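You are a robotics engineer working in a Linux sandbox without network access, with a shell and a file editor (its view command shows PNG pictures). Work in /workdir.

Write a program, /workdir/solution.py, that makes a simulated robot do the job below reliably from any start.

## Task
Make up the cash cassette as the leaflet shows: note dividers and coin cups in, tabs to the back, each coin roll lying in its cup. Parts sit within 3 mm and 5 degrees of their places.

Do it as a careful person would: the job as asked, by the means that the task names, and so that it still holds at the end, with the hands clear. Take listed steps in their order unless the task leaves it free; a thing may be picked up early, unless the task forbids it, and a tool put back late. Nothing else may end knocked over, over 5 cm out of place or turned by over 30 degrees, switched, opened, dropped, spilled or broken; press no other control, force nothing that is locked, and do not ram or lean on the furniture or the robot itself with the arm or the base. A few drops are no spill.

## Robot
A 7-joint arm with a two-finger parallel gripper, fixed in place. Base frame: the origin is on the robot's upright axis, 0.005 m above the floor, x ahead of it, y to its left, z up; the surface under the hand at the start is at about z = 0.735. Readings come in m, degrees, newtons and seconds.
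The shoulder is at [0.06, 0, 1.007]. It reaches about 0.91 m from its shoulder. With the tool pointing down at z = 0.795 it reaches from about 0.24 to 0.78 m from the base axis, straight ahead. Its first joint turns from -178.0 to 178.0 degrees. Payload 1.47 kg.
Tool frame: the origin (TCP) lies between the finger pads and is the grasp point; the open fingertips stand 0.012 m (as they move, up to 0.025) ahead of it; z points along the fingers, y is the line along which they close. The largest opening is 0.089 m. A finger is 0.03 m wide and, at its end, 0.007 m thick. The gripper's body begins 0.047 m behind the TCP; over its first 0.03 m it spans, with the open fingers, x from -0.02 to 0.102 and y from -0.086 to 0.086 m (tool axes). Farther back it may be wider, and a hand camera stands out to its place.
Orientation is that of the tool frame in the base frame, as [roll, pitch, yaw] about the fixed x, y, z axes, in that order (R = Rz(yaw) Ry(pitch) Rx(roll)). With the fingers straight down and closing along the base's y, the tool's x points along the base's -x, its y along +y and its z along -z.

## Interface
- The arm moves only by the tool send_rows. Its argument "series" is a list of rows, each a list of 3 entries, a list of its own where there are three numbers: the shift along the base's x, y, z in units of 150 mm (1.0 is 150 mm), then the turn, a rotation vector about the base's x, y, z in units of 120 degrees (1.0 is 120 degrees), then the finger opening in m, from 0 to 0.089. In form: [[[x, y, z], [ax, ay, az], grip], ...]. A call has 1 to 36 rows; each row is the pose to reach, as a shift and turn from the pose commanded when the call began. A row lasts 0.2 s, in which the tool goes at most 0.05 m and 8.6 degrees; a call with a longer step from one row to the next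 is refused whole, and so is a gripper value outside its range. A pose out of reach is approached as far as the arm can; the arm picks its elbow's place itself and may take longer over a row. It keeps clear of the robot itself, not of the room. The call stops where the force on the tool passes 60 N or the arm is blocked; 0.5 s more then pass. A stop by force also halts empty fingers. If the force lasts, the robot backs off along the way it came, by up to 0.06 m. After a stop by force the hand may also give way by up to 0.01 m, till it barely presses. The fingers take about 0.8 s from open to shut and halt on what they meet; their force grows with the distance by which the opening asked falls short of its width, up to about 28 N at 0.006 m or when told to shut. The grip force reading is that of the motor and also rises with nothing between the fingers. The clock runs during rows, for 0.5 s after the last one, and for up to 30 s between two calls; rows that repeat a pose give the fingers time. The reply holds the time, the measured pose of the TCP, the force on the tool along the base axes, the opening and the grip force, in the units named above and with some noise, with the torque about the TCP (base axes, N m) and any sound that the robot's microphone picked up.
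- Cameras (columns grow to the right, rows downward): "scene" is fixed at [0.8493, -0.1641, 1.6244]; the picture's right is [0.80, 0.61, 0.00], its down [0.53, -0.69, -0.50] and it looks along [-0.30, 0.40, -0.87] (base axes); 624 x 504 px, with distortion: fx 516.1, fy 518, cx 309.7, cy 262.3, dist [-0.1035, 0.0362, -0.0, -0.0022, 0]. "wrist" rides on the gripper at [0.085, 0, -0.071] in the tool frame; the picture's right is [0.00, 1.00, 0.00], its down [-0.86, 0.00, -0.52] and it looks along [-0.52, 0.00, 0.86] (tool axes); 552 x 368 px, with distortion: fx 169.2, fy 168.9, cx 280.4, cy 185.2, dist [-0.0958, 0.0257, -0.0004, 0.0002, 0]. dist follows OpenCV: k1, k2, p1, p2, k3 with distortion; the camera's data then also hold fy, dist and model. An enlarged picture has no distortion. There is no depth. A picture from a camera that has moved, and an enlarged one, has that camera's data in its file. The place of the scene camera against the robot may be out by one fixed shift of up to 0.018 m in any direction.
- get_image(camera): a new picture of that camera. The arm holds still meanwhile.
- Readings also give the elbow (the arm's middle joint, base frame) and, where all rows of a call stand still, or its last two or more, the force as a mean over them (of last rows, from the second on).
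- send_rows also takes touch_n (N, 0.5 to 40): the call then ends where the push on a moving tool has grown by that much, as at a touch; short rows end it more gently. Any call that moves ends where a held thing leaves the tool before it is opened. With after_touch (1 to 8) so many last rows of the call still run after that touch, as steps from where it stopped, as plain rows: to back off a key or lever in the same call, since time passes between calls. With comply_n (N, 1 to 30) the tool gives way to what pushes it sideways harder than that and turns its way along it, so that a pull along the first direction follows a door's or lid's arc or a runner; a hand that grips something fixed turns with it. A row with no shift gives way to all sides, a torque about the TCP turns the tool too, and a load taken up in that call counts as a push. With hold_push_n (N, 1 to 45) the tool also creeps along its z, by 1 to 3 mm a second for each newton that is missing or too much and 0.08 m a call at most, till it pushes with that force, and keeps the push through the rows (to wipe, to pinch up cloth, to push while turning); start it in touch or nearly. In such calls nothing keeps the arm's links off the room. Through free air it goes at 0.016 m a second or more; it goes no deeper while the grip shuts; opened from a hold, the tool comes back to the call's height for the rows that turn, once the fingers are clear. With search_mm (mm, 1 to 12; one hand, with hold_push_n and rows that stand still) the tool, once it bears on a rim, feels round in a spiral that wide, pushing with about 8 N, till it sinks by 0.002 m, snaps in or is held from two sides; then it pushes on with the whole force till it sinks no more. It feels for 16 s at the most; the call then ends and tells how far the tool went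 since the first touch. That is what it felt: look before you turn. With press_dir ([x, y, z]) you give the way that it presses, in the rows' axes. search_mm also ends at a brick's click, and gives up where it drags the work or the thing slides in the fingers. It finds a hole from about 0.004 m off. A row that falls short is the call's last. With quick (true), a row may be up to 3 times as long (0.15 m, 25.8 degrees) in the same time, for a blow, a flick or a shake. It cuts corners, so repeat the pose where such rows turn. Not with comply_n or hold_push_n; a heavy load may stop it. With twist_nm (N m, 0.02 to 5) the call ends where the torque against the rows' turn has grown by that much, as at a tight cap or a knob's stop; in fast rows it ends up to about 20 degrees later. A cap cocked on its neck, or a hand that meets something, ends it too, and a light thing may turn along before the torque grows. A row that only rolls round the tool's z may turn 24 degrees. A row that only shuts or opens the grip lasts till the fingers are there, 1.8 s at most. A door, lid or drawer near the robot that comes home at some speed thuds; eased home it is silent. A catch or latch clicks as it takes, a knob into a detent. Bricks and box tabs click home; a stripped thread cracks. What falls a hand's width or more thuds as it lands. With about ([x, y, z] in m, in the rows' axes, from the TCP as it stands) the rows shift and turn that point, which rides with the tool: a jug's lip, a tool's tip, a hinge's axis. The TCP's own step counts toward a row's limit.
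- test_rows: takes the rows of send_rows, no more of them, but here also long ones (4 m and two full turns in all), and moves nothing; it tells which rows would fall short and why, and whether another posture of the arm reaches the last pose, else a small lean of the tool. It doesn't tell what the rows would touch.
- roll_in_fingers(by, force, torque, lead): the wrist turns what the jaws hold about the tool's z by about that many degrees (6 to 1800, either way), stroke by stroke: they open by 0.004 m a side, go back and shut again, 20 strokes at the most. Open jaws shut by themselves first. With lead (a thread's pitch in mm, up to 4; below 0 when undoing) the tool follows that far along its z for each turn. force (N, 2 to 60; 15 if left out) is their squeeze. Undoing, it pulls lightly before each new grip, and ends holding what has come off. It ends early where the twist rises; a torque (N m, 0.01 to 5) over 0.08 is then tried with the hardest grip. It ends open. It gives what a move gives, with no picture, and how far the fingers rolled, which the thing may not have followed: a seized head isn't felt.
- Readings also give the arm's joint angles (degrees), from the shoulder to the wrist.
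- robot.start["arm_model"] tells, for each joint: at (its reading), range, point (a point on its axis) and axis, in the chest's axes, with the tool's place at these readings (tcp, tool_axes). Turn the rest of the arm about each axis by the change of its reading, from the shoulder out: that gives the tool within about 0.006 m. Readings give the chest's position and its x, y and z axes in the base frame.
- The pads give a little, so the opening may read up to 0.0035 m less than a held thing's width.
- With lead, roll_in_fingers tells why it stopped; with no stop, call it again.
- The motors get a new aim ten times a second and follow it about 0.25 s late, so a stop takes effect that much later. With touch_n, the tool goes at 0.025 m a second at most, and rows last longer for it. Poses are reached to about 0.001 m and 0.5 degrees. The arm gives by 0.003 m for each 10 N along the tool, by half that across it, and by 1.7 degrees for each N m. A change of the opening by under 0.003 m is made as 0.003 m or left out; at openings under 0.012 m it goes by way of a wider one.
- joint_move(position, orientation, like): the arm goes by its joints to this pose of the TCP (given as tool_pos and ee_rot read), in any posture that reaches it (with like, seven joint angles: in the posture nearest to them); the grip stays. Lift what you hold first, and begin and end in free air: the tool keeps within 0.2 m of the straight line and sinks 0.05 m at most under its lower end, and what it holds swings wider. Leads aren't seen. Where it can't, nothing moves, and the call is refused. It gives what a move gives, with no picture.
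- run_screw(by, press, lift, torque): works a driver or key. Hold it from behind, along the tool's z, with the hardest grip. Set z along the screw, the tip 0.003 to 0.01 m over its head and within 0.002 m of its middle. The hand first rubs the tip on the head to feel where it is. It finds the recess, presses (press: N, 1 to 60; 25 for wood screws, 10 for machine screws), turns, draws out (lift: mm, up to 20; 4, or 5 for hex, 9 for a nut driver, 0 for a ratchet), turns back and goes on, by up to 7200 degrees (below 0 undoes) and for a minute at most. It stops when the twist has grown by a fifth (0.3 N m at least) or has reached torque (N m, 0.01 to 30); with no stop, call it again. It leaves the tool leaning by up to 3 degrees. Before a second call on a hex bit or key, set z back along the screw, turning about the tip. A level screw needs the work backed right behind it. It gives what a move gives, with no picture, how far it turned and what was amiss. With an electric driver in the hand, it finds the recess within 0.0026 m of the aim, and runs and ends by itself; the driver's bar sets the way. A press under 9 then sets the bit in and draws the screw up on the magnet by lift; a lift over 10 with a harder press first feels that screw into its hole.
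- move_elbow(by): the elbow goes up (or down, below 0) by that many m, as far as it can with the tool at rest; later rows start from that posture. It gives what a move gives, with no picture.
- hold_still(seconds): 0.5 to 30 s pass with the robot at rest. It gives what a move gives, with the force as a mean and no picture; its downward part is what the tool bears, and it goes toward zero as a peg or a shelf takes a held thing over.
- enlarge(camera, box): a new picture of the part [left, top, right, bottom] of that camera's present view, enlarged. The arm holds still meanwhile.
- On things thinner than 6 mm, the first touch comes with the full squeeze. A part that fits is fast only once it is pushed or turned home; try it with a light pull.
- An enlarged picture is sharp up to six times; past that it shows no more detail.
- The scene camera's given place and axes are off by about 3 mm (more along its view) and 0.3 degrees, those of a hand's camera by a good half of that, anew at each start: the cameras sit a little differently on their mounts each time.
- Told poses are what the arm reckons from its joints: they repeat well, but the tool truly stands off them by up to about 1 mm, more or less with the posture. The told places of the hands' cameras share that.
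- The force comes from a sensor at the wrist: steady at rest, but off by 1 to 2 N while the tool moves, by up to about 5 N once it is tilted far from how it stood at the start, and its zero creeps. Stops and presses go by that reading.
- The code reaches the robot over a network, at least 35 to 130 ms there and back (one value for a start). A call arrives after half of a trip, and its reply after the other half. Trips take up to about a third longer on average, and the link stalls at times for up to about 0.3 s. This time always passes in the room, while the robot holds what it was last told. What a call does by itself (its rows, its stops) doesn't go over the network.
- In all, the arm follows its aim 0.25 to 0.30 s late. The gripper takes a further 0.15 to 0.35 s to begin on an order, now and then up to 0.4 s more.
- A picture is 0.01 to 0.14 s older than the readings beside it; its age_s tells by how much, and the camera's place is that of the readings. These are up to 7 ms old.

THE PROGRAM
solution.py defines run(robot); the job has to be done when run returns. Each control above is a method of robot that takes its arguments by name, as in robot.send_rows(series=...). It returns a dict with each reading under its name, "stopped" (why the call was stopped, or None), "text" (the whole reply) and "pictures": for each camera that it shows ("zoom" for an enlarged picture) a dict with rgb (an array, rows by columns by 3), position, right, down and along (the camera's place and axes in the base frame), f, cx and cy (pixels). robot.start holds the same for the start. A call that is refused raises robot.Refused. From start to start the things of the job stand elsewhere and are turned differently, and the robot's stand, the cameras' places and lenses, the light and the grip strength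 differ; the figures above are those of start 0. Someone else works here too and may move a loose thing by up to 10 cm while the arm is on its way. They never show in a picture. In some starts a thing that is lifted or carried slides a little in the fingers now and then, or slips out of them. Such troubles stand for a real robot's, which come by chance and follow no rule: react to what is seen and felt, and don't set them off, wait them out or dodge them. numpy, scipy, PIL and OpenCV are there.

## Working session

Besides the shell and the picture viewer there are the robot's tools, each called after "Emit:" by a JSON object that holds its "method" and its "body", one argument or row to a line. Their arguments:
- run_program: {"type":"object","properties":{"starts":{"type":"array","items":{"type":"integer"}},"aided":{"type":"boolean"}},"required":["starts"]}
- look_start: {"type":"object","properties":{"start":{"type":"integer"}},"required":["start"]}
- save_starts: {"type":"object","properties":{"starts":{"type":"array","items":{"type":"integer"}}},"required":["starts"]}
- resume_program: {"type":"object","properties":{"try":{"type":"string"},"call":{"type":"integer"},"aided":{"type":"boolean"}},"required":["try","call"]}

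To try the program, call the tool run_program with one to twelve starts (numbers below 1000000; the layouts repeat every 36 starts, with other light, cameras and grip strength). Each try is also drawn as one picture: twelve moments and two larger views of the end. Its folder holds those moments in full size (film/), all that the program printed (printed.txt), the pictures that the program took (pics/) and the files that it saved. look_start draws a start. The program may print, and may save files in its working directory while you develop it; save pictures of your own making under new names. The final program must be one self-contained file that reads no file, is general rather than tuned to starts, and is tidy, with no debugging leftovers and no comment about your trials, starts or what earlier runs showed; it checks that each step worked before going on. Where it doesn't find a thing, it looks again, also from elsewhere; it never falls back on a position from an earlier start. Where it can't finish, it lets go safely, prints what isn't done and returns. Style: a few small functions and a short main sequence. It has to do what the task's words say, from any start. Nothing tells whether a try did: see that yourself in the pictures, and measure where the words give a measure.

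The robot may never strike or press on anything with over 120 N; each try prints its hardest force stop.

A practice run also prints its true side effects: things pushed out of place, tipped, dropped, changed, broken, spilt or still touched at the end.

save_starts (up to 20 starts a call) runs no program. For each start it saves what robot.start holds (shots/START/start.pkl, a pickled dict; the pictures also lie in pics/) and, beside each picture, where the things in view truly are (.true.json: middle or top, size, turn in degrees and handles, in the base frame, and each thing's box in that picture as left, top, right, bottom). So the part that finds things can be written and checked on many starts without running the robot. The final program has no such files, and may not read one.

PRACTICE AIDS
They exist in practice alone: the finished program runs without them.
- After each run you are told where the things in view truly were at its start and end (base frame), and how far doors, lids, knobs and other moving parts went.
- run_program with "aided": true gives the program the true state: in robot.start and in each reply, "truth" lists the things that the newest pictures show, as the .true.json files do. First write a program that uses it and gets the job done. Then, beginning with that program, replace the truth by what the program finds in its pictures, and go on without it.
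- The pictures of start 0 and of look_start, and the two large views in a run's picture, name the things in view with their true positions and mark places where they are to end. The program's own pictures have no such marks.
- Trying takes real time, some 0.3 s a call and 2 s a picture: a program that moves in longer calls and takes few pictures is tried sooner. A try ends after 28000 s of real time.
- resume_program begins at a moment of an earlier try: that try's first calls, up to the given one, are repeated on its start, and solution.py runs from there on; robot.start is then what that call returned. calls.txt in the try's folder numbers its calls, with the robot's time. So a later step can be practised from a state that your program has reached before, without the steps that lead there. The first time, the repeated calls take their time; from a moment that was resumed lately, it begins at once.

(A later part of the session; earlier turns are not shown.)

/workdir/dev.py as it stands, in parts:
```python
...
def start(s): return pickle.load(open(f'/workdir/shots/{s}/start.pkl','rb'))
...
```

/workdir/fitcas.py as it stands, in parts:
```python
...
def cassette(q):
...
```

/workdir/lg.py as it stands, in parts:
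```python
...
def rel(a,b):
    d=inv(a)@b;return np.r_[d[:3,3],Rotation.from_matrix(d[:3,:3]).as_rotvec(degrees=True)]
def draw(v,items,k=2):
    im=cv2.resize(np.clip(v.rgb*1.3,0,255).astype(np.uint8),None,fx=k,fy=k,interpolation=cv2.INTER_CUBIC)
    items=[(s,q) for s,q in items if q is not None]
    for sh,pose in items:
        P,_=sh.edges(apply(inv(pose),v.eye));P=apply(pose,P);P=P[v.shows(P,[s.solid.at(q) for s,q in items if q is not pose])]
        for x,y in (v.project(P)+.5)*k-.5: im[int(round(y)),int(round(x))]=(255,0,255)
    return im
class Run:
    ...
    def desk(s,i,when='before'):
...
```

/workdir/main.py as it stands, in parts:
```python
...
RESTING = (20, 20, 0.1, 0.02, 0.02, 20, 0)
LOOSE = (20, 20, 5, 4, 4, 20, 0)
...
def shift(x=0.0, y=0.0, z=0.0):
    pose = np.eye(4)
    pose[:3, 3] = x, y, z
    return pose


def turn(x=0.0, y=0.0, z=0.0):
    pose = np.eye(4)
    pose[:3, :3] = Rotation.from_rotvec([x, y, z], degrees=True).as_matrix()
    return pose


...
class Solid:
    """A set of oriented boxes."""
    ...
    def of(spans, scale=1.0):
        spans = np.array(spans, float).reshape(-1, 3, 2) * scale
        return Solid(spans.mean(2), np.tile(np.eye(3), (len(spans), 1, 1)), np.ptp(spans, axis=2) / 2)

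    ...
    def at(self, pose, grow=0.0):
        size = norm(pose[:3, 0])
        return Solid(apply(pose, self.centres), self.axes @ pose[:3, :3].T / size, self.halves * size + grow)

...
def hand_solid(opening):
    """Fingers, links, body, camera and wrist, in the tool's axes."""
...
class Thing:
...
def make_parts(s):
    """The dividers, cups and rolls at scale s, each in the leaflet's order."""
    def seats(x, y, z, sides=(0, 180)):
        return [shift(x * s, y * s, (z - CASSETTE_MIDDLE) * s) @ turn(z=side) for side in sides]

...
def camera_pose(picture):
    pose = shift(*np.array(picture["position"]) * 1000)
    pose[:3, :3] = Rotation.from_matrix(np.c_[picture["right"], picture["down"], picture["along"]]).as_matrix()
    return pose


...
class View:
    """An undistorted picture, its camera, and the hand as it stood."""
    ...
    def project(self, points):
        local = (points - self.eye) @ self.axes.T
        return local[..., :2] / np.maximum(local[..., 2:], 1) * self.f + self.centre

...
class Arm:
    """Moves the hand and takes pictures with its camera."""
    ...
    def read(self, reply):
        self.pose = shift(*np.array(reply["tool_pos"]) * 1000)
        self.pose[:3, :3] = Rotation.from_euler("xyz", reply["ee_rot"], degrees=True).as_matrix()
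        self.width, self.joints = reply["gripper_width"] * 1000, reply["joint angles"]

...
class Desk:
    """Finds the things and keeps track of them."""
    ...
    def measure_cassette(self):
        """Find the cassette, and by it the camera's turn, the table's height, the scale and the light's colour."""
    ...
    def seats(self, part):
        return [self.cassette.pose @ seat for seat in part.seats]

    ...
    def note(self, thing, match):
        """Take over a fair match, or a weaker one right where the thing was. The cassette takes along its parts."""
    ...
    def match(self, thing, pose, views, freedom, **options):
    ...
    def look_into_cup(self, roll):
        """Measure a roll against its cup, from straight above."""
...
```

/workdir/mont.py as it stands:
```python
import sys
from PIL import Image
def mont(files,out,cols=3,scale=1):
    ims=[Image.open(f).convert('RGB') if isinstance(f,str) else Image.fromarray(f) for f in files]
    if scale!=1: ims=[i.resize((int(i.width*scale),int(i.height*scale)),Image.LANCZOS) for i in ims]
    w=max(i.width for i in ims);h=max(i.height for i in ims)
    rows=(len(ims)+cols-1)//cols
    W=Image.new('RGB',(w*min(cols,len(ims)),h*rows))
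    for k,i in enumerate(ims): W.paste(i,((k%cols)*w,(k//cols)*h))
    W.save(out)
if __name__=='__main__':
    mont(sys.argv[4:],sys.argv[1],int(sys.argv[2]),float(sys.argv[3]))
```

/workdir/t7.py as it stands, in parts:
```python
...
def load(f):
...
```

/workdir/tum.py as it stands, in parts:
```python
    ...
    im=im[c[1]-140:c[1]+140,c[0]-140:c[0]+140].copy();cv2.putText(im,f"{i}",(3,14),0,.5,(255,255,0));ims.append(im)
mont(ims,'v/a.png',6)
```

```bash
cd /workdir && cat > r28.py <<'E'
import numpy as np
D={141:"380 480 380 480 417 446 418 446 456 413 456 413 494 378 494 378 532 345 532 345 570 311 571 311 608 277 609 277 646 243",
142:"466 363 466 362 496 326 495 325 526 287 525 288 556 249 556 248 586 212 586 212 616 173 617 172 645 135 645 135 675 97",
143:"452 435 452 434 483 393 483 394 516 353 515 353 547 312 547 311 579 270 579 271 610 229 610 229 642 189 643 188 674 147",
144:"431 476 432 475 468 440 468 440 505 404 504 405 542 368 541 368 579 332 578 332 616 295 614 294 652 259 654 258 689 223",
146:"345 541 345 540 388 511 388 511 431 482 432 482 475 453 474 452 519 424 518 423 562 395 563 395 607 366 605 368 650 336",
147:"419 449 419 449 456 409 455 409 493 370 493 369 530 330 529 330 567 291 565 292 604 251 602 251 641 212 641 212 678 172",
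148:"452 398 452 397 489 366 489 366 525 335 525 334 563 304 563 302 599 272 600 271 635 241 635 240 673 209 672 208 709 178",
149:"477 471 476 470 509 436 509 436 541 402 541 401 572 367 572 365 604 331 604 333 635 296 635 296 668 261 666 260 700 226",
150:"444 445 444 445 480 413 480 413 515 381 514 380 550 350 548 351 584 318 585 320 619 287 620 286 654 255 653 254 689 223",
151:"299 557 300 557 345 527 343 527 391 496 390 498 436 466 437 466 483 436 482 436 528 407 527 407 573 377 572 378 620 346",
152:"493 397 493 396 523 357 522 357 553 319 553 317 584 279 582 279 614 240 614 240 644 201 645 200 675 162 676 161 705 122",
153:"389 493 389 492 429 455 430 454 469 418 469 419 508 381 508 380 548 343 548 342 588 306 587 305 627 270 626 269 667 232"}
np.set_printoptions(precision=1,suppress=True,linewidth=200)
for k,s in D.items():
    a=np.array(s.split(),float).reshape(-1,2);c=a[0::2];r=a[1::2]
    A=np.c_[np.ones(8),np.arange(8)];line=A@np.linalg.lstsq(A,c,rcond=None)[0]
    print(k,'roll-cup',np.linalg.norm(r-c[:7],axis=1),'roll-line',np.linalg.norm(r-line[:7],axis=1))
E
python3 r28.py; cat runs/028_start146/printed.txt; awk '{printf "%s:%s ", $1, substr($4,1,1)}' runs/028_start146/calls.txt | tail -c 1800; echo; tail -5 runs/028_start146/calls.txt; ls runs/028_start146/pics/*.png | tail -50 | xargs -n1 basename | tr '\n' ' '; cat runs/028_start146/pics/$(ls runs/028_start146/pics | tail -2 | head -1); cat harness.py
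```

```text
141 roll-cup [0. 1. 0. 0. 0. 1. 1.] roll-line [0.3 0.4 0.6 0.6 0.3 1.  1. ]
142 roll-cup [1.  1.4 1.4 1.  0.  1.4 0. ] roll-line [1.4 1.2 1.2 1.3 0.8 1.9 0.4]
143 roll-cup [1.  1.  1.  1.  1.  0.  1.4] roll-line [0.8 0.7 0.5 0.5 0.6 0.6 0.9]
144 roll-cup [1.4 0.  1.4 1.  1.  2.2 2.2] roll-line [1.5 0.1 1.5 0.9 0.8 2.  2. ]
146 roll-cup [1.  0.  1.  1.4 1.4 1.  2.8] roll-line [0.9 0.4 0.4 1.7 1.3 0.5 2.7]
147 roll-cup [0.  1.  1.  1.  2.2 2.  0. ] roll-line [0.2 1.  0.8 1.  2.4 2.  0.3]
148 roll-cup [1.  0.  1.  2.  1.4 1.  1.4] roll-line [0.8 0.5 1.1 1.7 1.5 1.  1.4]
149 roll-cup [1.4 0.  1.  2.  2.  0.  2.2] roll-line [1.7 0.4 0.5 1.3 1.8 0.9 2.1]
150 roll-cup [0.  0.  1.4 2.2 2.2 1.4 1.4] roll-line [0.8 0.4 1.6 1.9 1.9 1.  1.4]
151 roll-cup [1.  2.  2.2 1.  1.  1.  1.4] roll-line [0.9 2.  1.6 0.7 0.5 1.2 2.4]
152 roll-cup [1.  1.  2.  2.  0.  1.4 1.4] roll-line [0.9 1.2 1.5 1.7 0.  1.  1.5]
153 roll-cup [1.  1.4 1.  1.  1.  1.4 1.4] roll-line [0.6 1.7 1.  0.9 1.6 1.6 1.3]
10 cent cup: the fingers met something on the way down
1 cent roll: it has been moved
The cassette is made up.
325:e 326:s 327:s 328:s 329:s 330:s 331:s 332:e 333:s 334:s 335:s 336:s 337:s 338:e 339:s 340:e 341:s 342:e 343:s 344:e 345:s 346:s 347:e 348:s 349:s 350:s 351:s 352:s 353:s 354:e 355:s 356:s 357:s 358:s 359:s 360:e 361:s 362:e 363:s 364:e 365:s 366:e 367:s 368:s 369:e 370:s 371:s 372:s 373:s 374:s 375:s 376:e 377:s 378:s 379:s 380:s 381:s 382:e 383:s 384:s 385:s 386:s 387:s 388:s 389:s 390:e 391:s 392:e 393:s 394:e 395:s 396:s 397:s 398:e 399:s 400:s 401:s 402:s 403:s 404:s 405:e 406:s 407:s 408:s 409:s 410:s 411:e 412:s 413:e 414:s 415:e 416:s 417:s 418:s 419:e 420:s 421:s 422:s 423:s 424:s 425:s 426:e 427:s 428:s 429:s 430:s 431:s 432:e 433:s 434:e 435:s 436:e 437:s 438:j 439:s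 440:s 441:e 442:s 443:s 444:s 445:s 446:s 447:s 448:e 449:s 450:s 451:s 452:s 453:s 454:e 455:s 456:e 457:s 458:e 459:s 460:j 461:s 462:s 463:e 464:s 465:s 466:s 467:s 468:s 469:s 470:e 471:s 472:s 473:s 474:s 475:s 476:e 477:s 478:e 479:s 480:e 481:s 482:s 483:e 484:s 485:s 486:s 487:s 488:s 489:s 490:e 491:s 492:s 493:s 494:s 495:s 496:e 497:s 498:j 499:s 500:s 501:s 502:s 503:s 504:s 505:s 506:e 507:s 508:e 509:s 510:e 511:s 512:j 513:s 514:e 515:s 516:e 517:s 518:s 519:e 520:s 521:s 522:s 523:s 524:s 525:s 526:e 527:s 528:s 529:s 530:s 531:s 532:e 533:s 534:s 535:s 536:s 537:s 538:s 539:s 540:e 541:s 542:s 543:s 544:s 545:s 546:s 547:s 548:e 549:s 550:s 551:s 552:s 553:s 554:s 555:s 556:e 557:s 558:s 559:s 560:s 561:s 562:s 563:s 564:e 565:s 566:e 567:s 568:e 569:s 570:s 571:e 572:s 573:s 574:e 575:s 576:e 577:s 578:e 579:s 580:e 581:s 582:s 583:e 584:s 585:s 586:s 587:s 588:s 589:s 590:s 591:e 592:s 593:s 594:s 595:s 596:j 597:s 598:e 599:s 600:e 601:s 602:e 603:s 604:e 605:s 606:e 607:s 608:e 609:s 610:e 611:s 612:e 613:s 614:e 615:s 616:s 617:s 618:s 619:s 620:s 621:s 622:s 623:e 624:s 
620 1121.9 s send_rows
621 1123.3 s send_rows
622 1125.3 s send_rows
623 1125.4 s enlarge
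624 1127.3 s send_rows
459_zoom.png 463_zoom.png 470_zoom.png 476_zoom.png 478_zoom.png 480_zoom.png 486_zoom.png 493_zoom.png 499_zoom.png 501_zoom.png 503_zoom.png 508_zoom.png 516_zoom.png 522_zoom.png 524_zoom.png 526_zoom.png 529_zoom.png 536_zoom.png 542_zoom.png 553_zoom.png 555_zoom.png 557_zoom.png 561_zoom.png 563_zoom.png 566_zoom.png 574_zoom.png 580_zoom.png 588_zoom.png 596_zoom.png 605_zoom.png 613_zoom.png 615_zoom.png 617_zoom.png 620_zoom.png 623_zoom.png 625_zoom.png 627_zoom.png 629_zoom.png 633_zoom.png 641_zoom.png 648_zoom.png 650_zoom.png 652_zoom.png 654_zoom.png 656_zoom.png 658_zoom.png 660_zoom.png 662_zoom.png 664_zoom.png 674_zoom.png {"position": [0.6502, 0.336, 0.9761], "right": [0.4992, -0.8665, -0.0015], "down": [-0.8324, -0.4799, 0.2771], "along": [-0.2408, -0.1371, -0.9608], "f": 212.6, "cx": 276.6, "cy": 257.2, "age_s": 0.029}

# ======================= dev harness
import pickle, time, traceback
np.set_printoptions(precision=1, suppress=True, linewidth=220)
_LOG = []
_S = {}
def _rel(a, b):
    d = inv(a) @ b
    return np.r_[d[:3, 3], Rotation.from_matrix(d[:3, :3]).as_rotvec(degrees=True)]
def _state():
    d = _S.get("desk")
    if d is None or not hasattr(d, "parts"): return None
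    return {t.name: (None if t.pose is None else t.pose.copy(), t.found) for t in [d.cassette] + d.parts}
class _Robot:
    def __init__(s, r): s.r = r; s.start = r.start; s.Refused = r.Refused; s.n = 0
    def __getattr__(s, k):
        def f(**kw):
            s.n += 1
            if _LOG and "after" not in _LOG[-1]: _LOG[-1]["after"] = _state()
            r = getattr(s.r, k)(**kw); s.last = r
            if "tool_pos" in r:
                _S["clock"] = r["clock"]
                print(f"  #{s.n} {k} n={len(kw.get('series', []))} {'T' if 'touch_n' in kw else ''} t={r['clock']} p={np.array(r['tool_pos'])*1000} F={r['contact_force']} M={r['ft_torque']} g={r['gripper_width']*1000:.1f} q={np.round(r['joint angles']).astype(int)}", r["stopped"] or "")
                extra = [l for l in r["text"].splitlines() if any(w in l.lower() for w in ("sound", "reach", "thud", "left", "slip", "click", "heard"))]
                if extra: print("    TEXT", extra)
            return r
        return f
def _wrap(owner, name, before=None, after=None):
    old = owner[name] if isinstance(owner, dict) else getattr(owner, name)
    def new(*a, **k):
        b = before(*a, **k) if before else None
        r = old(*a, **k)
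        if after: after(r, b, *a, **k)
        return r
    if isinstance(owner, dict): owner[name] = new
    else: setattr(owner, name, new)
def _pic(v, b, arm, *a):
    p = dict(arm.robot.last["pictures"]["zoom"]); p["png"] = cv2.imencode(".png", p.pop("rgb"))[1]
    d = _S.get("desk")
    _LOG.append(dict(pic=p, pose=arm.pose, aim=arm.aim, width=arm.width, corr=arm.correction, truth=arm.robot.last.get("truth"), before=_state(),
                     call=arm.robot.n, part=_S.get("part"), clock=_S.get("clock")))
    print(f"  #{arm.robot.n} PIC {len(_LOG)-1} pose-aim {np.r_[arm.pose[:3,3]-arm.aim[:3,3], turn_between(arm.aim, arm.pose)]}")
_wrap(Arm, "picture", after=_pic)
_wrap(Desk, "__init__", before=lambda d, *a: _S.update(desk=d), after=lambda r, b, d, *a: print("DESK", d.scale, d.table, d.arm.correction[:3, 3], np.round(turn_between(np.eye(4), d.arm.correction), 2).tolist(), d.arm.light.grey, d.arm.light.table, "missing", [p.name for p in d.parts if not p.found]))
def _ms(m): return f"{m.support:.2f}/{m.prominence:.2f}"
def _note(d, thing, m):
    if not hasattr(d, "fixed"): return
    e = _rel(thing.pose, m.pose)
    if not _S.get("tracking"): print(f"      note {thing.name} {_ms(m)} {e}", "LOST" * (not m.fair()), "UNSURE" * (not m.sure()))
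    elif not m.sure() or abs(e).max() > 2 or thing.name == "cassette": print(f"      track {thing.name} {_ms(m)} {e}", "LOST" * (not m.fair()))
_wrap(Desk, "note", before=_note)
def _match(m, b, d, thing, pose, views, freedom, **k):
    if len(views) == 1 and thing.name == _S.get('part'):
        print(f"      {'hover' if thing.found else 'held'} {_ms(m)} {_rel(pose, m.pose)}"); _LOG[-1]["match"] = (thing.name, pose, m.pose)
_wrap(Desk, "match", after=_match)
_wrap(Desk, "match_tumbled", after=lambda m, b, d, p, *a: print(f"      tumbled {p.name} {_ms(m)} {_rel(d.middle, m.pose)}"))
_wrap(Desk, "examine", before=lambda d, t, g: (print(f"  EXAMINE {t.name} {_rel(d.middle, g)}"), _S.setdefault("exam", []).append((len(_LOG), t.name, g))))
_wrap(Desk, "track", before=lambda *a, **k: _S.update(tracking=1), after=lambda *a, **k: _S.update(tracking=0))
def _plan(arm, d, part, p):
    t = p.grasp.tool
    print(f"  PLAN {part.name} at {(inv(d.middle) @ part.pose)[:3, 3]} up {np.round(part.pose[2, :3], 2).tolist()} to {(inv(d.middle) @ p.goal)[:3, 3]} up {np.round(p.goal[2, :3]).astype(int)} tilt {np.degrees(np.arccos([-(q @ t)[2, 2] for q in (part.pose, p.goal)])).round()} tcp {t[:3, 3]} z {np.round(t[:3, 2], 2).tolist()} w {p.grasp.width:.1f} open {p.opening:.1f} drop {p.drop} cost {p.cost:.1f}")
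_wrap(globals(), "pick", before=_plan)
_wrap(globals(), "lower", after=lambda r, b, a, z, s: r > 1 and print(f"{_S['part']}: short {r:.1f}"))
_wrap(globals(), "install", before=lambda a, d, p: (_S.update(part=p.name), print("== ", p.name, _S.get("clock"))),
      after=lambda r, b, a, d, p: print("RESULT", p.name, d.seated(p), min((_rel(s, p.pose) for s in d.seats(p)), key=norm) if p.found else None))
_wrap(Arm, "follow", after=lambda r, b, arm, *a, **k: r and print(f"        err {np.r_[arm.pose[:3,3]-arm.aim[:3,3], turn_between(arm.aim, arm.pose)]}"))
_W = {'2 euro':'two euro','1 euro':'one euro','50 cent':'fifty cent','20 cent':'twenty cent','10 cent':'ten cent','5 cent':'five cent','2 cent':'two cent','1 cent':'one cent'}
def _incup(r, b, d, p):
    T = {t["name"]: np.array(t["centre"]) * 1000 for t in d.arm.robot.last.get("truth") or []}; n = _W[p.name[:-5]]
    true = (T[n + " coin roll"] - T[n + " coin cup"]) @ d.cassette.pose[:3, :2] if n + " coin roll" in T and n + " coin cup" in T else None
    print("INCUP", p.name, r, _rel(d.seats(p)[0], p.pose)[:2], "true", true)
_wrap(Desk, "look_into_cup", after=_incup)
def _truth(arm, word): return [(t["name"], t["centre"], t["yaw"], t["tilt"]) for t in arm.robot.last.get("truth") or [] if word in t["name"]]
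_run = run
def run(robot):
    t = time.process_time()
    try: _run(_Robot(robot))
    except Exception: print("CRASH", traceback.format_exc())
    d = _S.get("desk")
    pickle.dump(dict(log=_LOG, end=_state(), exam=_S.get("exam"), **{k: getattr(d, k, None) for k in ("scale", "table", "middle", "cup_places", "slots")}, light=vars(d.arm.light) if d else None, fixed=[(x.centres, x.axes, x.halves) for x in getattr(d, "fixed", []) + getattr(d, "rack", [])]), open("log.pkl", "wb"))
    print("END cpu", round(time.process_time() - t), "clock", _S.get("clock"))
    print("\n" * 3000)
```

View /workdir/runs/028_start146/film.png

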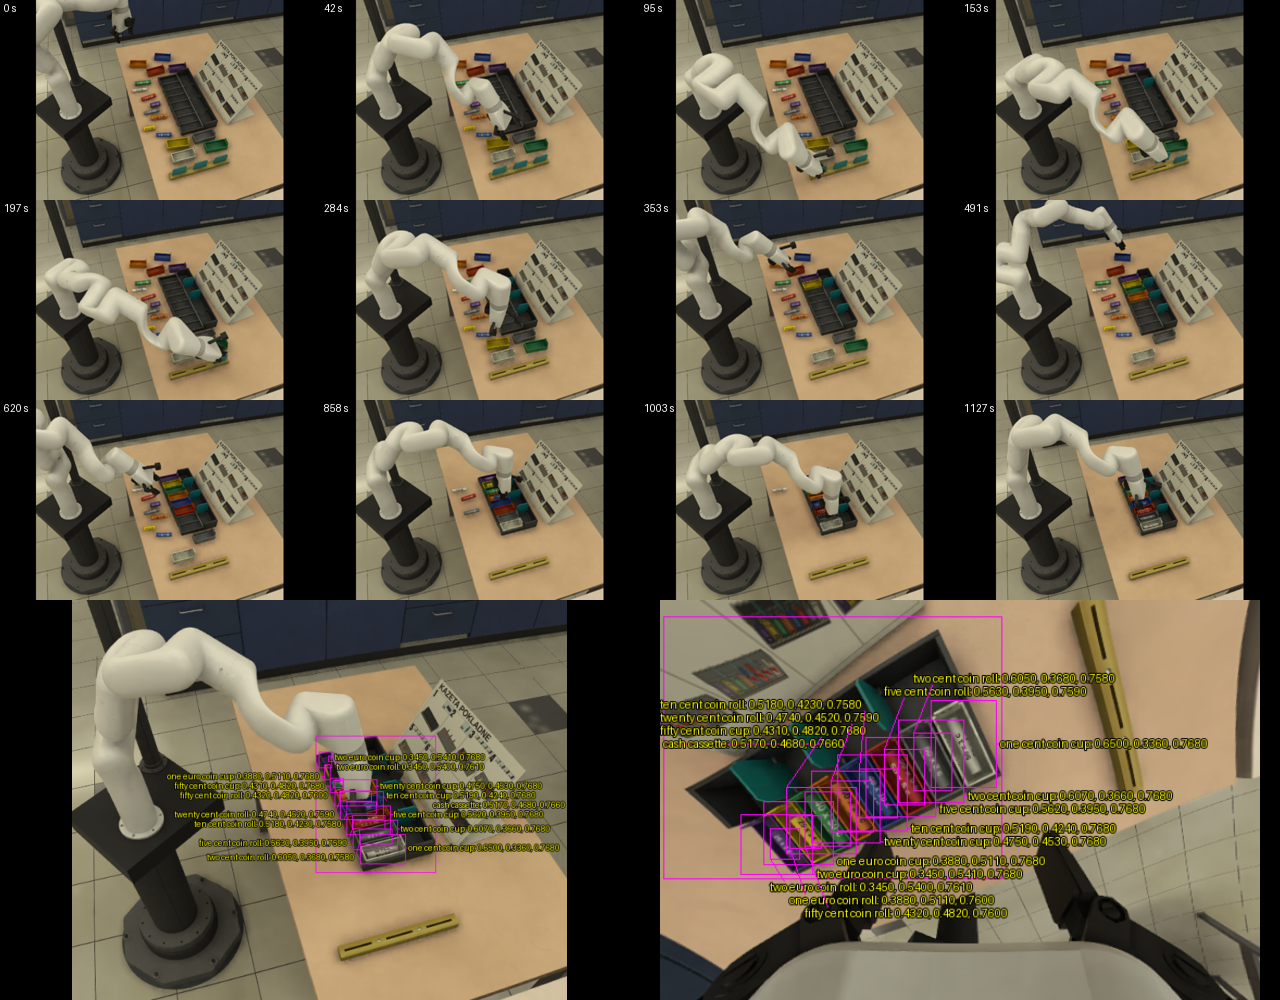

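```bash
cd /workdir && ls runs/028_start146/pics | head -24 | tr '\n' ' '; head -30 runs/028_start146/calls.txt | tr '\n' ';'; python3 - <<'E'
import pickle,glob
from main import *
f=sorted(glob.glob('shots/*/start.pkl'))
print(len(f))
for g in f[:3]:
    s=pickle.load(open(g,'rb'))
    class R: start=s
    print(np.round(Arm(R).mount,3))
E
grep -v -E "^[0-9]+ [0-9.]+ s (send_rows|enlarge|joint_move)$" runs/028*/calls.txt | head
```

```text
000_scene.json 000_scene.png 000_wrist.json 000_wrist.png 002_zoom.json 002_zoom.png 005_zoom.json 005_zoom.png 007_zoom.json 007_zoom.png 009_zoom.json 009_zoom.png 012_zoom.json 012_zoom.png 014_zoom.json 014_zoom.png 017_zoom.json 017_zoom.png 019_zoom.json 019_zoom.png 022_zoom.json 022_zoom.png 024_zoom.json 024_zoom.png 1 3.1 s joint_move;2 3.2 s enlarge;3 7.0 s send_rows;4 7.1 s enlarge;5 9.4 s send_rows;6 9.5 s enlarge;7 11.7 s send_rows;8 11.8 s enlarge;9 14.4 s send_rows;10 14.5 s enlarge;11 17.5 s send_rows;12 17.6 s enlarge;13 20.0 s send_rows;14 20.1 s enlarge;15 23.1 s send_rows;16 23.2 s enlarge;17 28.5 s send_rows;18 28.8 s enlarge;19 30.8 s send_rows;20 31.0 s enlarge;21 32.5 s send_rows;22 32.6 s enlarge;23 34.6 s send_rows;24 34.7 s enlarge;25 37.7 s send_rows;26 39.3 s joint_move;27 42.4 s send_rows;28 42.5 s enlarge;29 44.5 s send_rows;30 44.6 s enlarge;36
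[[ 1.00e-03 -8.56e-01 -5.17e-01  8.66e+01]
 [ 1.00e+00 -0.00e+00  2.00e-03 -3.23e-01]
 [-2.00e-03 -5.17e-01  8.56e-01 -7.04e+01]
 [ 0.00e+00  0.00e+00  0.00e+00  1.00e+00]]
[[ 1.0000e-03 -8.5600e-01 -5.1600e-01  8.6678e+01]
 [ 1.0000e+00  0.0000e+00  2.0000e-03  2.3000e-02]
 [-2.0000e-03 -5.1600e-01  8.5600e-01 -7.0251e+01]
 [ 0.0000e+00  0.0000e+00  0.0000e+00  1.0000e+00]]
[[-0.00e+00 -8.55e-01 -5.18e-01  8.63e+01]
 [ 1.00e+00 -0.00e+00  1.00e-03 -1.00e-01]
 [-1.00e-03 -5.18e-01  8.55e-01 -7.03e+01]
 [ 0.00e+00  0.00e+00  0.00e+00  1.00e+00]]
```

```bash
cd /workdir && cat > verify.py <<'E'
"""Offline: measure dividers and rolls in the last pictures of a try."""
from main import *
import glob,json,sys,pickle
from mont import mont
from lg import rel,draw
def load(f):
    p=json.load(open(f[:-4]+'.json'));p['rgb']=cv2.imread(f)[:,:,::-1].copy();return p
class R: start=pickle.load(open(sorted(glob.glob('shots/*/start.pkl'))[0],'rb'))
class Replay(Arm):
    def __init__(s,d):
        Arm.__init__(s,R);s.files=sorted(glob.glob(d+'/pics/*_zoom.png'));s.i=0
    def move(s,*a,**k): s.width=s.opening
    def swing_to(s,t): pass
    def rise_to(s,z): pass
    def picture(s,box):
        p=load(s.files[s.i]);s.i+=1
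        s.pose=camera_pose(p)@inv(s.mount)
        return View(p,camera_pose(p)@s.correction,hand_solid(round(s.width)).at(s.pose,.5),s.light)
ims=[]
for d in sorted(glob.glob(f'runs/{sys.argv[1]}*')):
    arm=Replay(d);desk=Desk.__new__(Desk);desk.arm=arm;desk.measure_cassette()
    desk.dividers,desk.cups,desk.rolls=make_parts(desk.scale);desk.parts=desk.dividers+desk.cups+desk.rolls;desk.cup_of=dict(zip(desk.rolls,desk.cups))
    desk.leaflet=desk.middle@shift(y=100*desk.scale)@turn(x=-18);desk.fixed=[Solid.of([]),Solid.of([(-900,900,-400,600,-50,-3)]).at(desk.middle)];desk.slots=[];desk.rack=[]
    for p in desk.parts: p.pose=desk.seats(p)[0];p.found=True
    last={}
    for i in range(len(arm.files)-1,len(arm.files)-30,-1):
        arm.i=i;v=arm.picture(0)
        if v.size[0]!=load(arm.files[0])['rgb'].shape[1] or abs(v.f-load(arm.files[0])['f'])>1: continue
        k=np.argmin([norm((desk.seats(r)[0][:3,3]-v.eye)[:2]) for r in desk.rolls]);last.setdefault(k,v)
    views=[last[k] for k in sorted(last)]
    out=[]
    for k,r in enumerate(desk.rolls):
        desk.look_at=lambda *a:last[k];desk.look_into_cup(r);e=rel(desk.seats(r)[0],r.pose);out.append(f'({e[0]:.1f},{e[1]:.1f},{e[5]:.0f}°)' if r.found else 'NONE')
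    desk.note(desk.cassette,desk.match(desk.cassette,desk.cassette.pose,views,RESTING))
    print(d[5:],'rolls',*out)
    print('    dividers',*[f'{rel(desk.seats(p)[0],m.pose)} {m.support:.2f}' for p in desk.dividers for m in [desk.match(p,desk.seats(p)[0],views,LOOSE)]])
    ims.append(draw(last[4],[],1))
mont(ims,'v/a.png',4)
E
OMP_NUM_THREADS=1 timeout 560 python3 verify.py 028
```

```text
028_start141 rolls (0.5,-0.7,-1°) (0.7,0.7,-0°) (0.0,-0.1,-1°) (1.0,-0.4,-1°) (0.0,0.1,0°) (1.2,0.0,0°) (1.5,0.0,-0°) (0.5,0.5,0°)
    dividers [ 0.2  0.6  0.4  1.1 -0.2 -0.2] 0.84 [ 0.9  0.2 -0.2  0.4 -3.1 -0.3] 0.42 [-0.5  0.6  0.3  1.   0.5 -0.2] 0.84
028_start142 rolls (0.8,-1.1,1°) (0.3,-1.3,-0°) (-1.0,0.2,0°) (0.5,-0.3,1°) (0.8,0.5,1°) (1.5,0.4,-0°) (1.0,-0.3,0°) (-0.2,-0.6,-0°)
    dividers [-0.2 -0.1  0.4  1.4  0.1 -0. ] 0.86 [ 0.1 -0.1  0.4  0.9 -0.  -0.1] 0.83 [-0.3 -0.5  0.6  0.  -0.1 -0. ] 0.83
028_start143 rolls (0.5,-0.1,-0°) (-0.5,-0.7,-0°) (-0.3,0.1,1°) (0.5,-0.8,-0°) (0.3,-0.1,-1°) (-0.0,-0.1,0°) (1.5,-0.4,1°) (0.8,-0.4,0°)
    dividers [-0.8 -0.3  0.6  0.1  3.3 -0.2] 0.43 [ 0.2  0.4  0.5  1.2 -0.2 -0.1] 0.71 [ 0.2 -0.   0.7  1.9  0.  -0.4] 0.73
028_start144 rolls (2.0,-0.2,1°) (0.5,-1.3,-0°) (-0.3,-0.2,1°) (0.0,-0.3,-1°) (-0.3,-1.3,-1°) (-0.2,-1.6,-1°) (1.8,0.2,1°) (-0.8,-0.3,-0°)
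    dividers [-0.2  0.3  0.3  2.  -0.  -0.2] 0.73 [ 0.1  0.6  0.4  1.8 -0.3 -0.3] 0.70 [ 0.5 -0.4  0.5  1.4 -0.3 -0.3] 0.74
028_start146 rolls (1.8,-0.6,-0°) (0.5,-0.6,2°) (0.0,0.3,0°) (0.3,-1.4,-0°) (0.2,-1.4,1°) (1.0,-0.2,0°) (-1.3,0.5,0°) (0.0,0.3,0°)
    dividers [-0.2  0.   0.4  0.6  2.7  0.5] 0.47 [-0.2  0.6 -0.   1.4  0.4 -0. ] 0.64 [ 0.3  0.5  0.2  2.2  0.2 -0.5] 0.73
028_start147 rolls (0.5,-0.8,0°) (-0.5,-0.6,-1°) (1.3,-0.6,0°) (0.8,-0.7,1°) (-1.5,-0.8,-0°) (-0.2,-1.5,0°) (0.2,-0.8,1°) (0.8,-0.3,0°)
    dividers [ 0.8  0.  -2.3 -1.2 -0.9  0.1] 0.48 [-0.1 -0.8  0.6 -0.1 -0.1 -0.1] 0.78 [ 0.2  0.1  0.5  1.7  0.  -0.3] 0.82
028_start148 rolls (0.8,-1.0,-1°) (0.0,-0.4,-1°) (0.5,-0.5,-2°) (1.5,-0.8,2°) (1.0,-0.8,0°) (0.7,-1.0,-0°) (1.0,-1.5,0°) (1.0,-0.3,1°)
    dividers [-0.4 -0.1  0.2  1.9  0.2 -0.3] 0.80 [-0.2 -0.5  0.3  1.2  0.2 -0.2] 0.78 [ 0.1  0.5  0.3  1.9 -0.1 -0.1] 0.75
028_start149 rolls (0.8,-1.3,0°) (0.5,-0.6,-1°) (0.7,-0.4,-1°) (1.0,-0.9,1°) (-0.7,1.2,0°) (0.5,-1.1,0°) (0.2,-1.6,1°) (1.5,-0.9,-0°)
    dividers [-0.4 -0.7  0.3 -0.1  0.1  0. ] 0.83 [ 0.2 -0.8  0.3  0.4 -0.  -0.1] 0.84 [-0.4 -0.   0.6  1.4  0.1 -0.2] 0.84
028_start150 rolls (0.2,0.0,0°) (0.5,-0.7,0°) (1.0,-0.9,-0°) (-0.8,-0.6,-1°) (-0.2,1.0,-0°) (1.5,0.2,-0°) (-0.0,-1.8,-0°) (-0.3,-1.3,-1°)
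    dividers [-0.2 -0.   0.4  1.4  0.2 -0.2] 0.76 [ 0.4 -0.7  0.5  0.4 -0.1 -0. ] 0.76 [-0.3 -0.4  0.5  1.1  0.  -0.1] 0.78
028_start151 rolls (0.8,0.6,-0°) (-1.7,-0.9,0°) (-1.5,0.6,0°) (0.5,0.0,-0°) (-0.5,-0.5,-0°) (-0.5,-0.1,0°) (-1.0,0.1,-0°) (0.2,0.6,0°)
    dividers [ 0.1 -0.5  0.6  0.7  0.4 -0.2] 0.88 [ 1.1 -0.6  0.6  0.1  1.7  0. ] 0.80 [ 0.8  0.1 -2.1 -1.1 -1.  -0. ] 0.41
028_start152 rolls (1.0,-0.3,-0°) (0.5,-0.7,0°) (1.0,-0.6,-1°) (-1.5,-0.5,1°) (0.2,-0.3,-0°) (1.2,-0.5,1°) (1.0,0.3,0°) (-0.2,0.0,-1°)
    dividers [-0.1 -0.4  0.4  1.4  0.1 -0.1] 0.84 [ 0.  -0.7  0.3  0.5 -0.1 -0.4] 0.80 [-0.  -0.5  0.4  1.4  0.  -0.3] 0.83
028_start153 rolls (0.2,-0.5,0°) (1.8,-0.5,1°) (-0.7,-0.1,1°) (0.7,-0.2,-0°) (1.0,-0.9,0°) (-0.3,-1.8,0°) (0.0,-0.6,0°) (-0.2,-1.1,-0°)
    dividers [ 0.8 -1.   0.5  0.2  1.9 -0.2] 0.84 [ 0.3 -1.   0.4  0.3 -0.2 -0. ] 0.79 [-0.6 -0.5  0.4 -1.5  1.7 -0.7] 0.34
```

View /workdir/v/a.png

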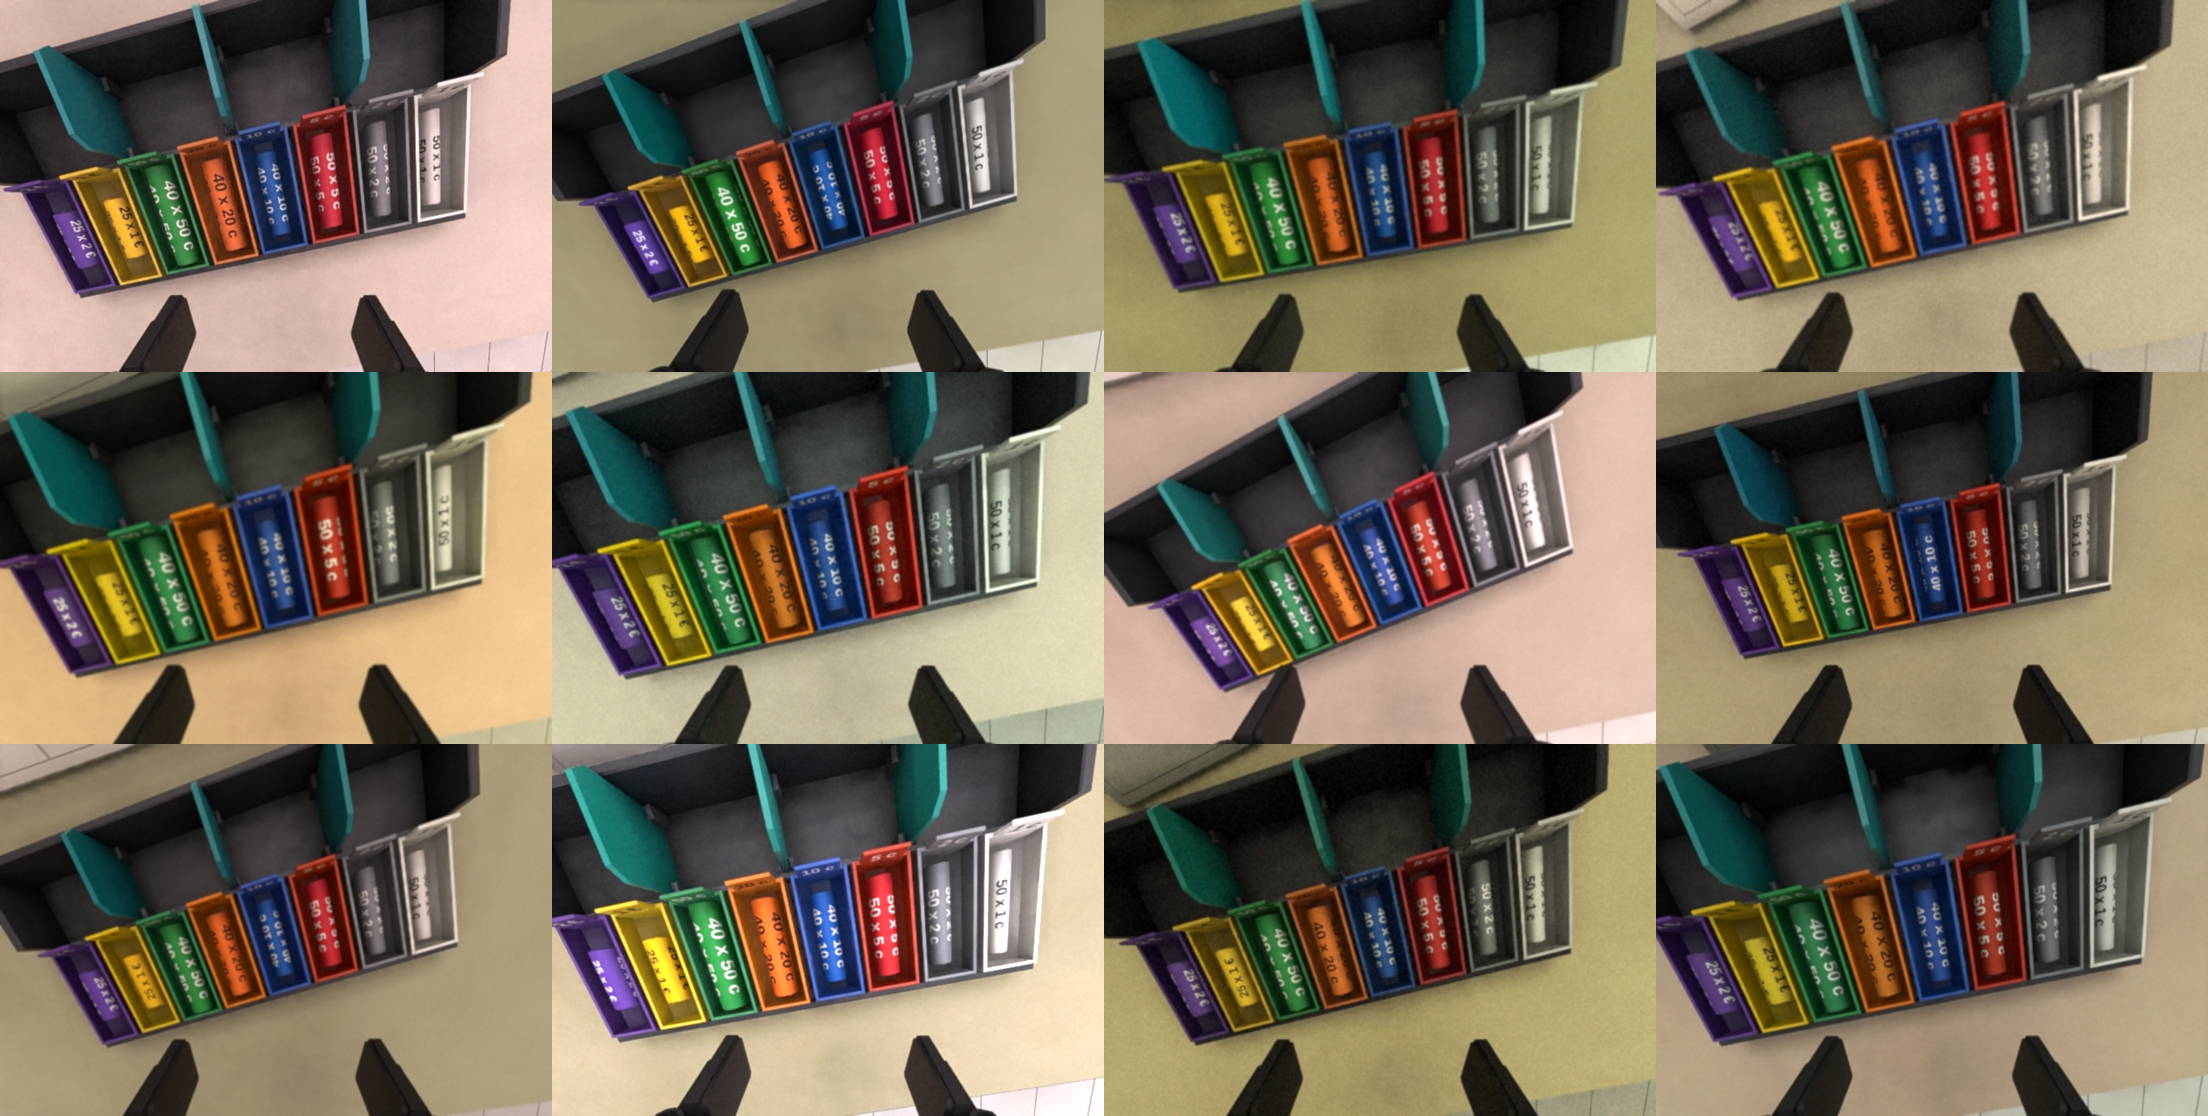

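```bash
cd /workdir && python3 - <<'E'
s=open('verify.py').read()
a=s.index("    print('    dividers'");b=s.index("mont(ims")
s=s[:a]+'''    for j,p in enumerate(desk.dividers):
        seat=desk.seats(p)[0];m0=desk.match(p,seat,views,LOOSE)
        if m0.support>0.6: continue
        m=max((desk.match(p,seat@shift(x,0,-30)@turn(y=t)@shift(z=30+z),views,LOOSE) for x in (-10,0,10) for t in (-4,-2,0,2,4) for z in (0,3)),key=lambda m:m.support)
        print('    divider',j,rel(seat,m.pose),round(m.support,2))
        v=last[2*j+1];im=draw(v,[(p.shape,m.pose)],4);c=(v.project(seat[:3,3])*4).astype(int)
        raw=draw(v,[],4);raw=np.clip(raw*2.0,0,255).astype(np.uint8)
        for q in (raw,im): ims.append(np.pad(q,((300,300),(300,300),(0,0)))[c[1]:c[1]+600,c[0]+150:c[0]+450])
'''+"mont(ims,'v/a.png',6)\n"
s=s.replace("for d in sorted(glob.glob(f'runs/{sys.argv[1]}*')):","for d in [glob.glob(f'runs/{sys.argv[1]}*{k}')[0] for k in sys.argv[2:]]:")
open('verify2.py','w').write(s)
E
OMP_NUM_THREADS=1 timeout 560 python3 verify2.py 028 141 143 146 147 151 153 | cut -c1-90
```

```text
028_start141 rolls (0.5,-0.7,-1°) (0.7,0.7,-0°) (0.0,-0.1,-1°) (1.0,-0.4,-1°) (0.0,0.1,0°)
    divider 1 [ 1.2  0.6  0.5  1.2  2.5 -0. ] 0.8
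028_start143 rolls (0.5,-0.1,-0°) (-0.5,-0.7,-0°) (-0.3,0.1,1°) (0.5,-0.8,-0°) (0.3,-0.1,-
    divider 0 [-1.4 -0.8  1.1  1.1 -2.1 -0.4] 0.75
028_start146 rolls (1.8,-0.6,-0°) (0.5,-0.6,2°) (0.0,0.3,0°) (0.3,-1.4,-0°) (0.2,-1.4,1°) 
    divider 0 [-1.6  0.1  0.5  2.1 -1.8 -0.4] 0.74
028_start147 rolls (0.5,-0.8,0°) (-0.5,-0.6,-1°) (1.3,-0.6,0°) (0.8,-0.7,1°) (-1.5,-0.8,-0
    divider 0 [ 1.1 -0.4  0.5  0.7  2.6 -0.2] 0.79
028_start151 rolls (0.8,0.6,-0°) (-1.7,-0.9,0°) (-1.5,0.6,0°) (0.5,0.0,-0°) (-0.5,-0.5,-0°
    divider 2 [ 1.3 -1.   0.7  0.6  2.   0. ] 0.85
028_start153 rolls (0.2,-0.5,0°) (1.8,-0.5,1°) (-0.7,-0.1,1°) (0.7,-0.2,-0°) (1.0,-0.9,0°)
    divider 2 [-1.  -0.9  0.5  0.1 -2.4 -0.2] 0.81
```

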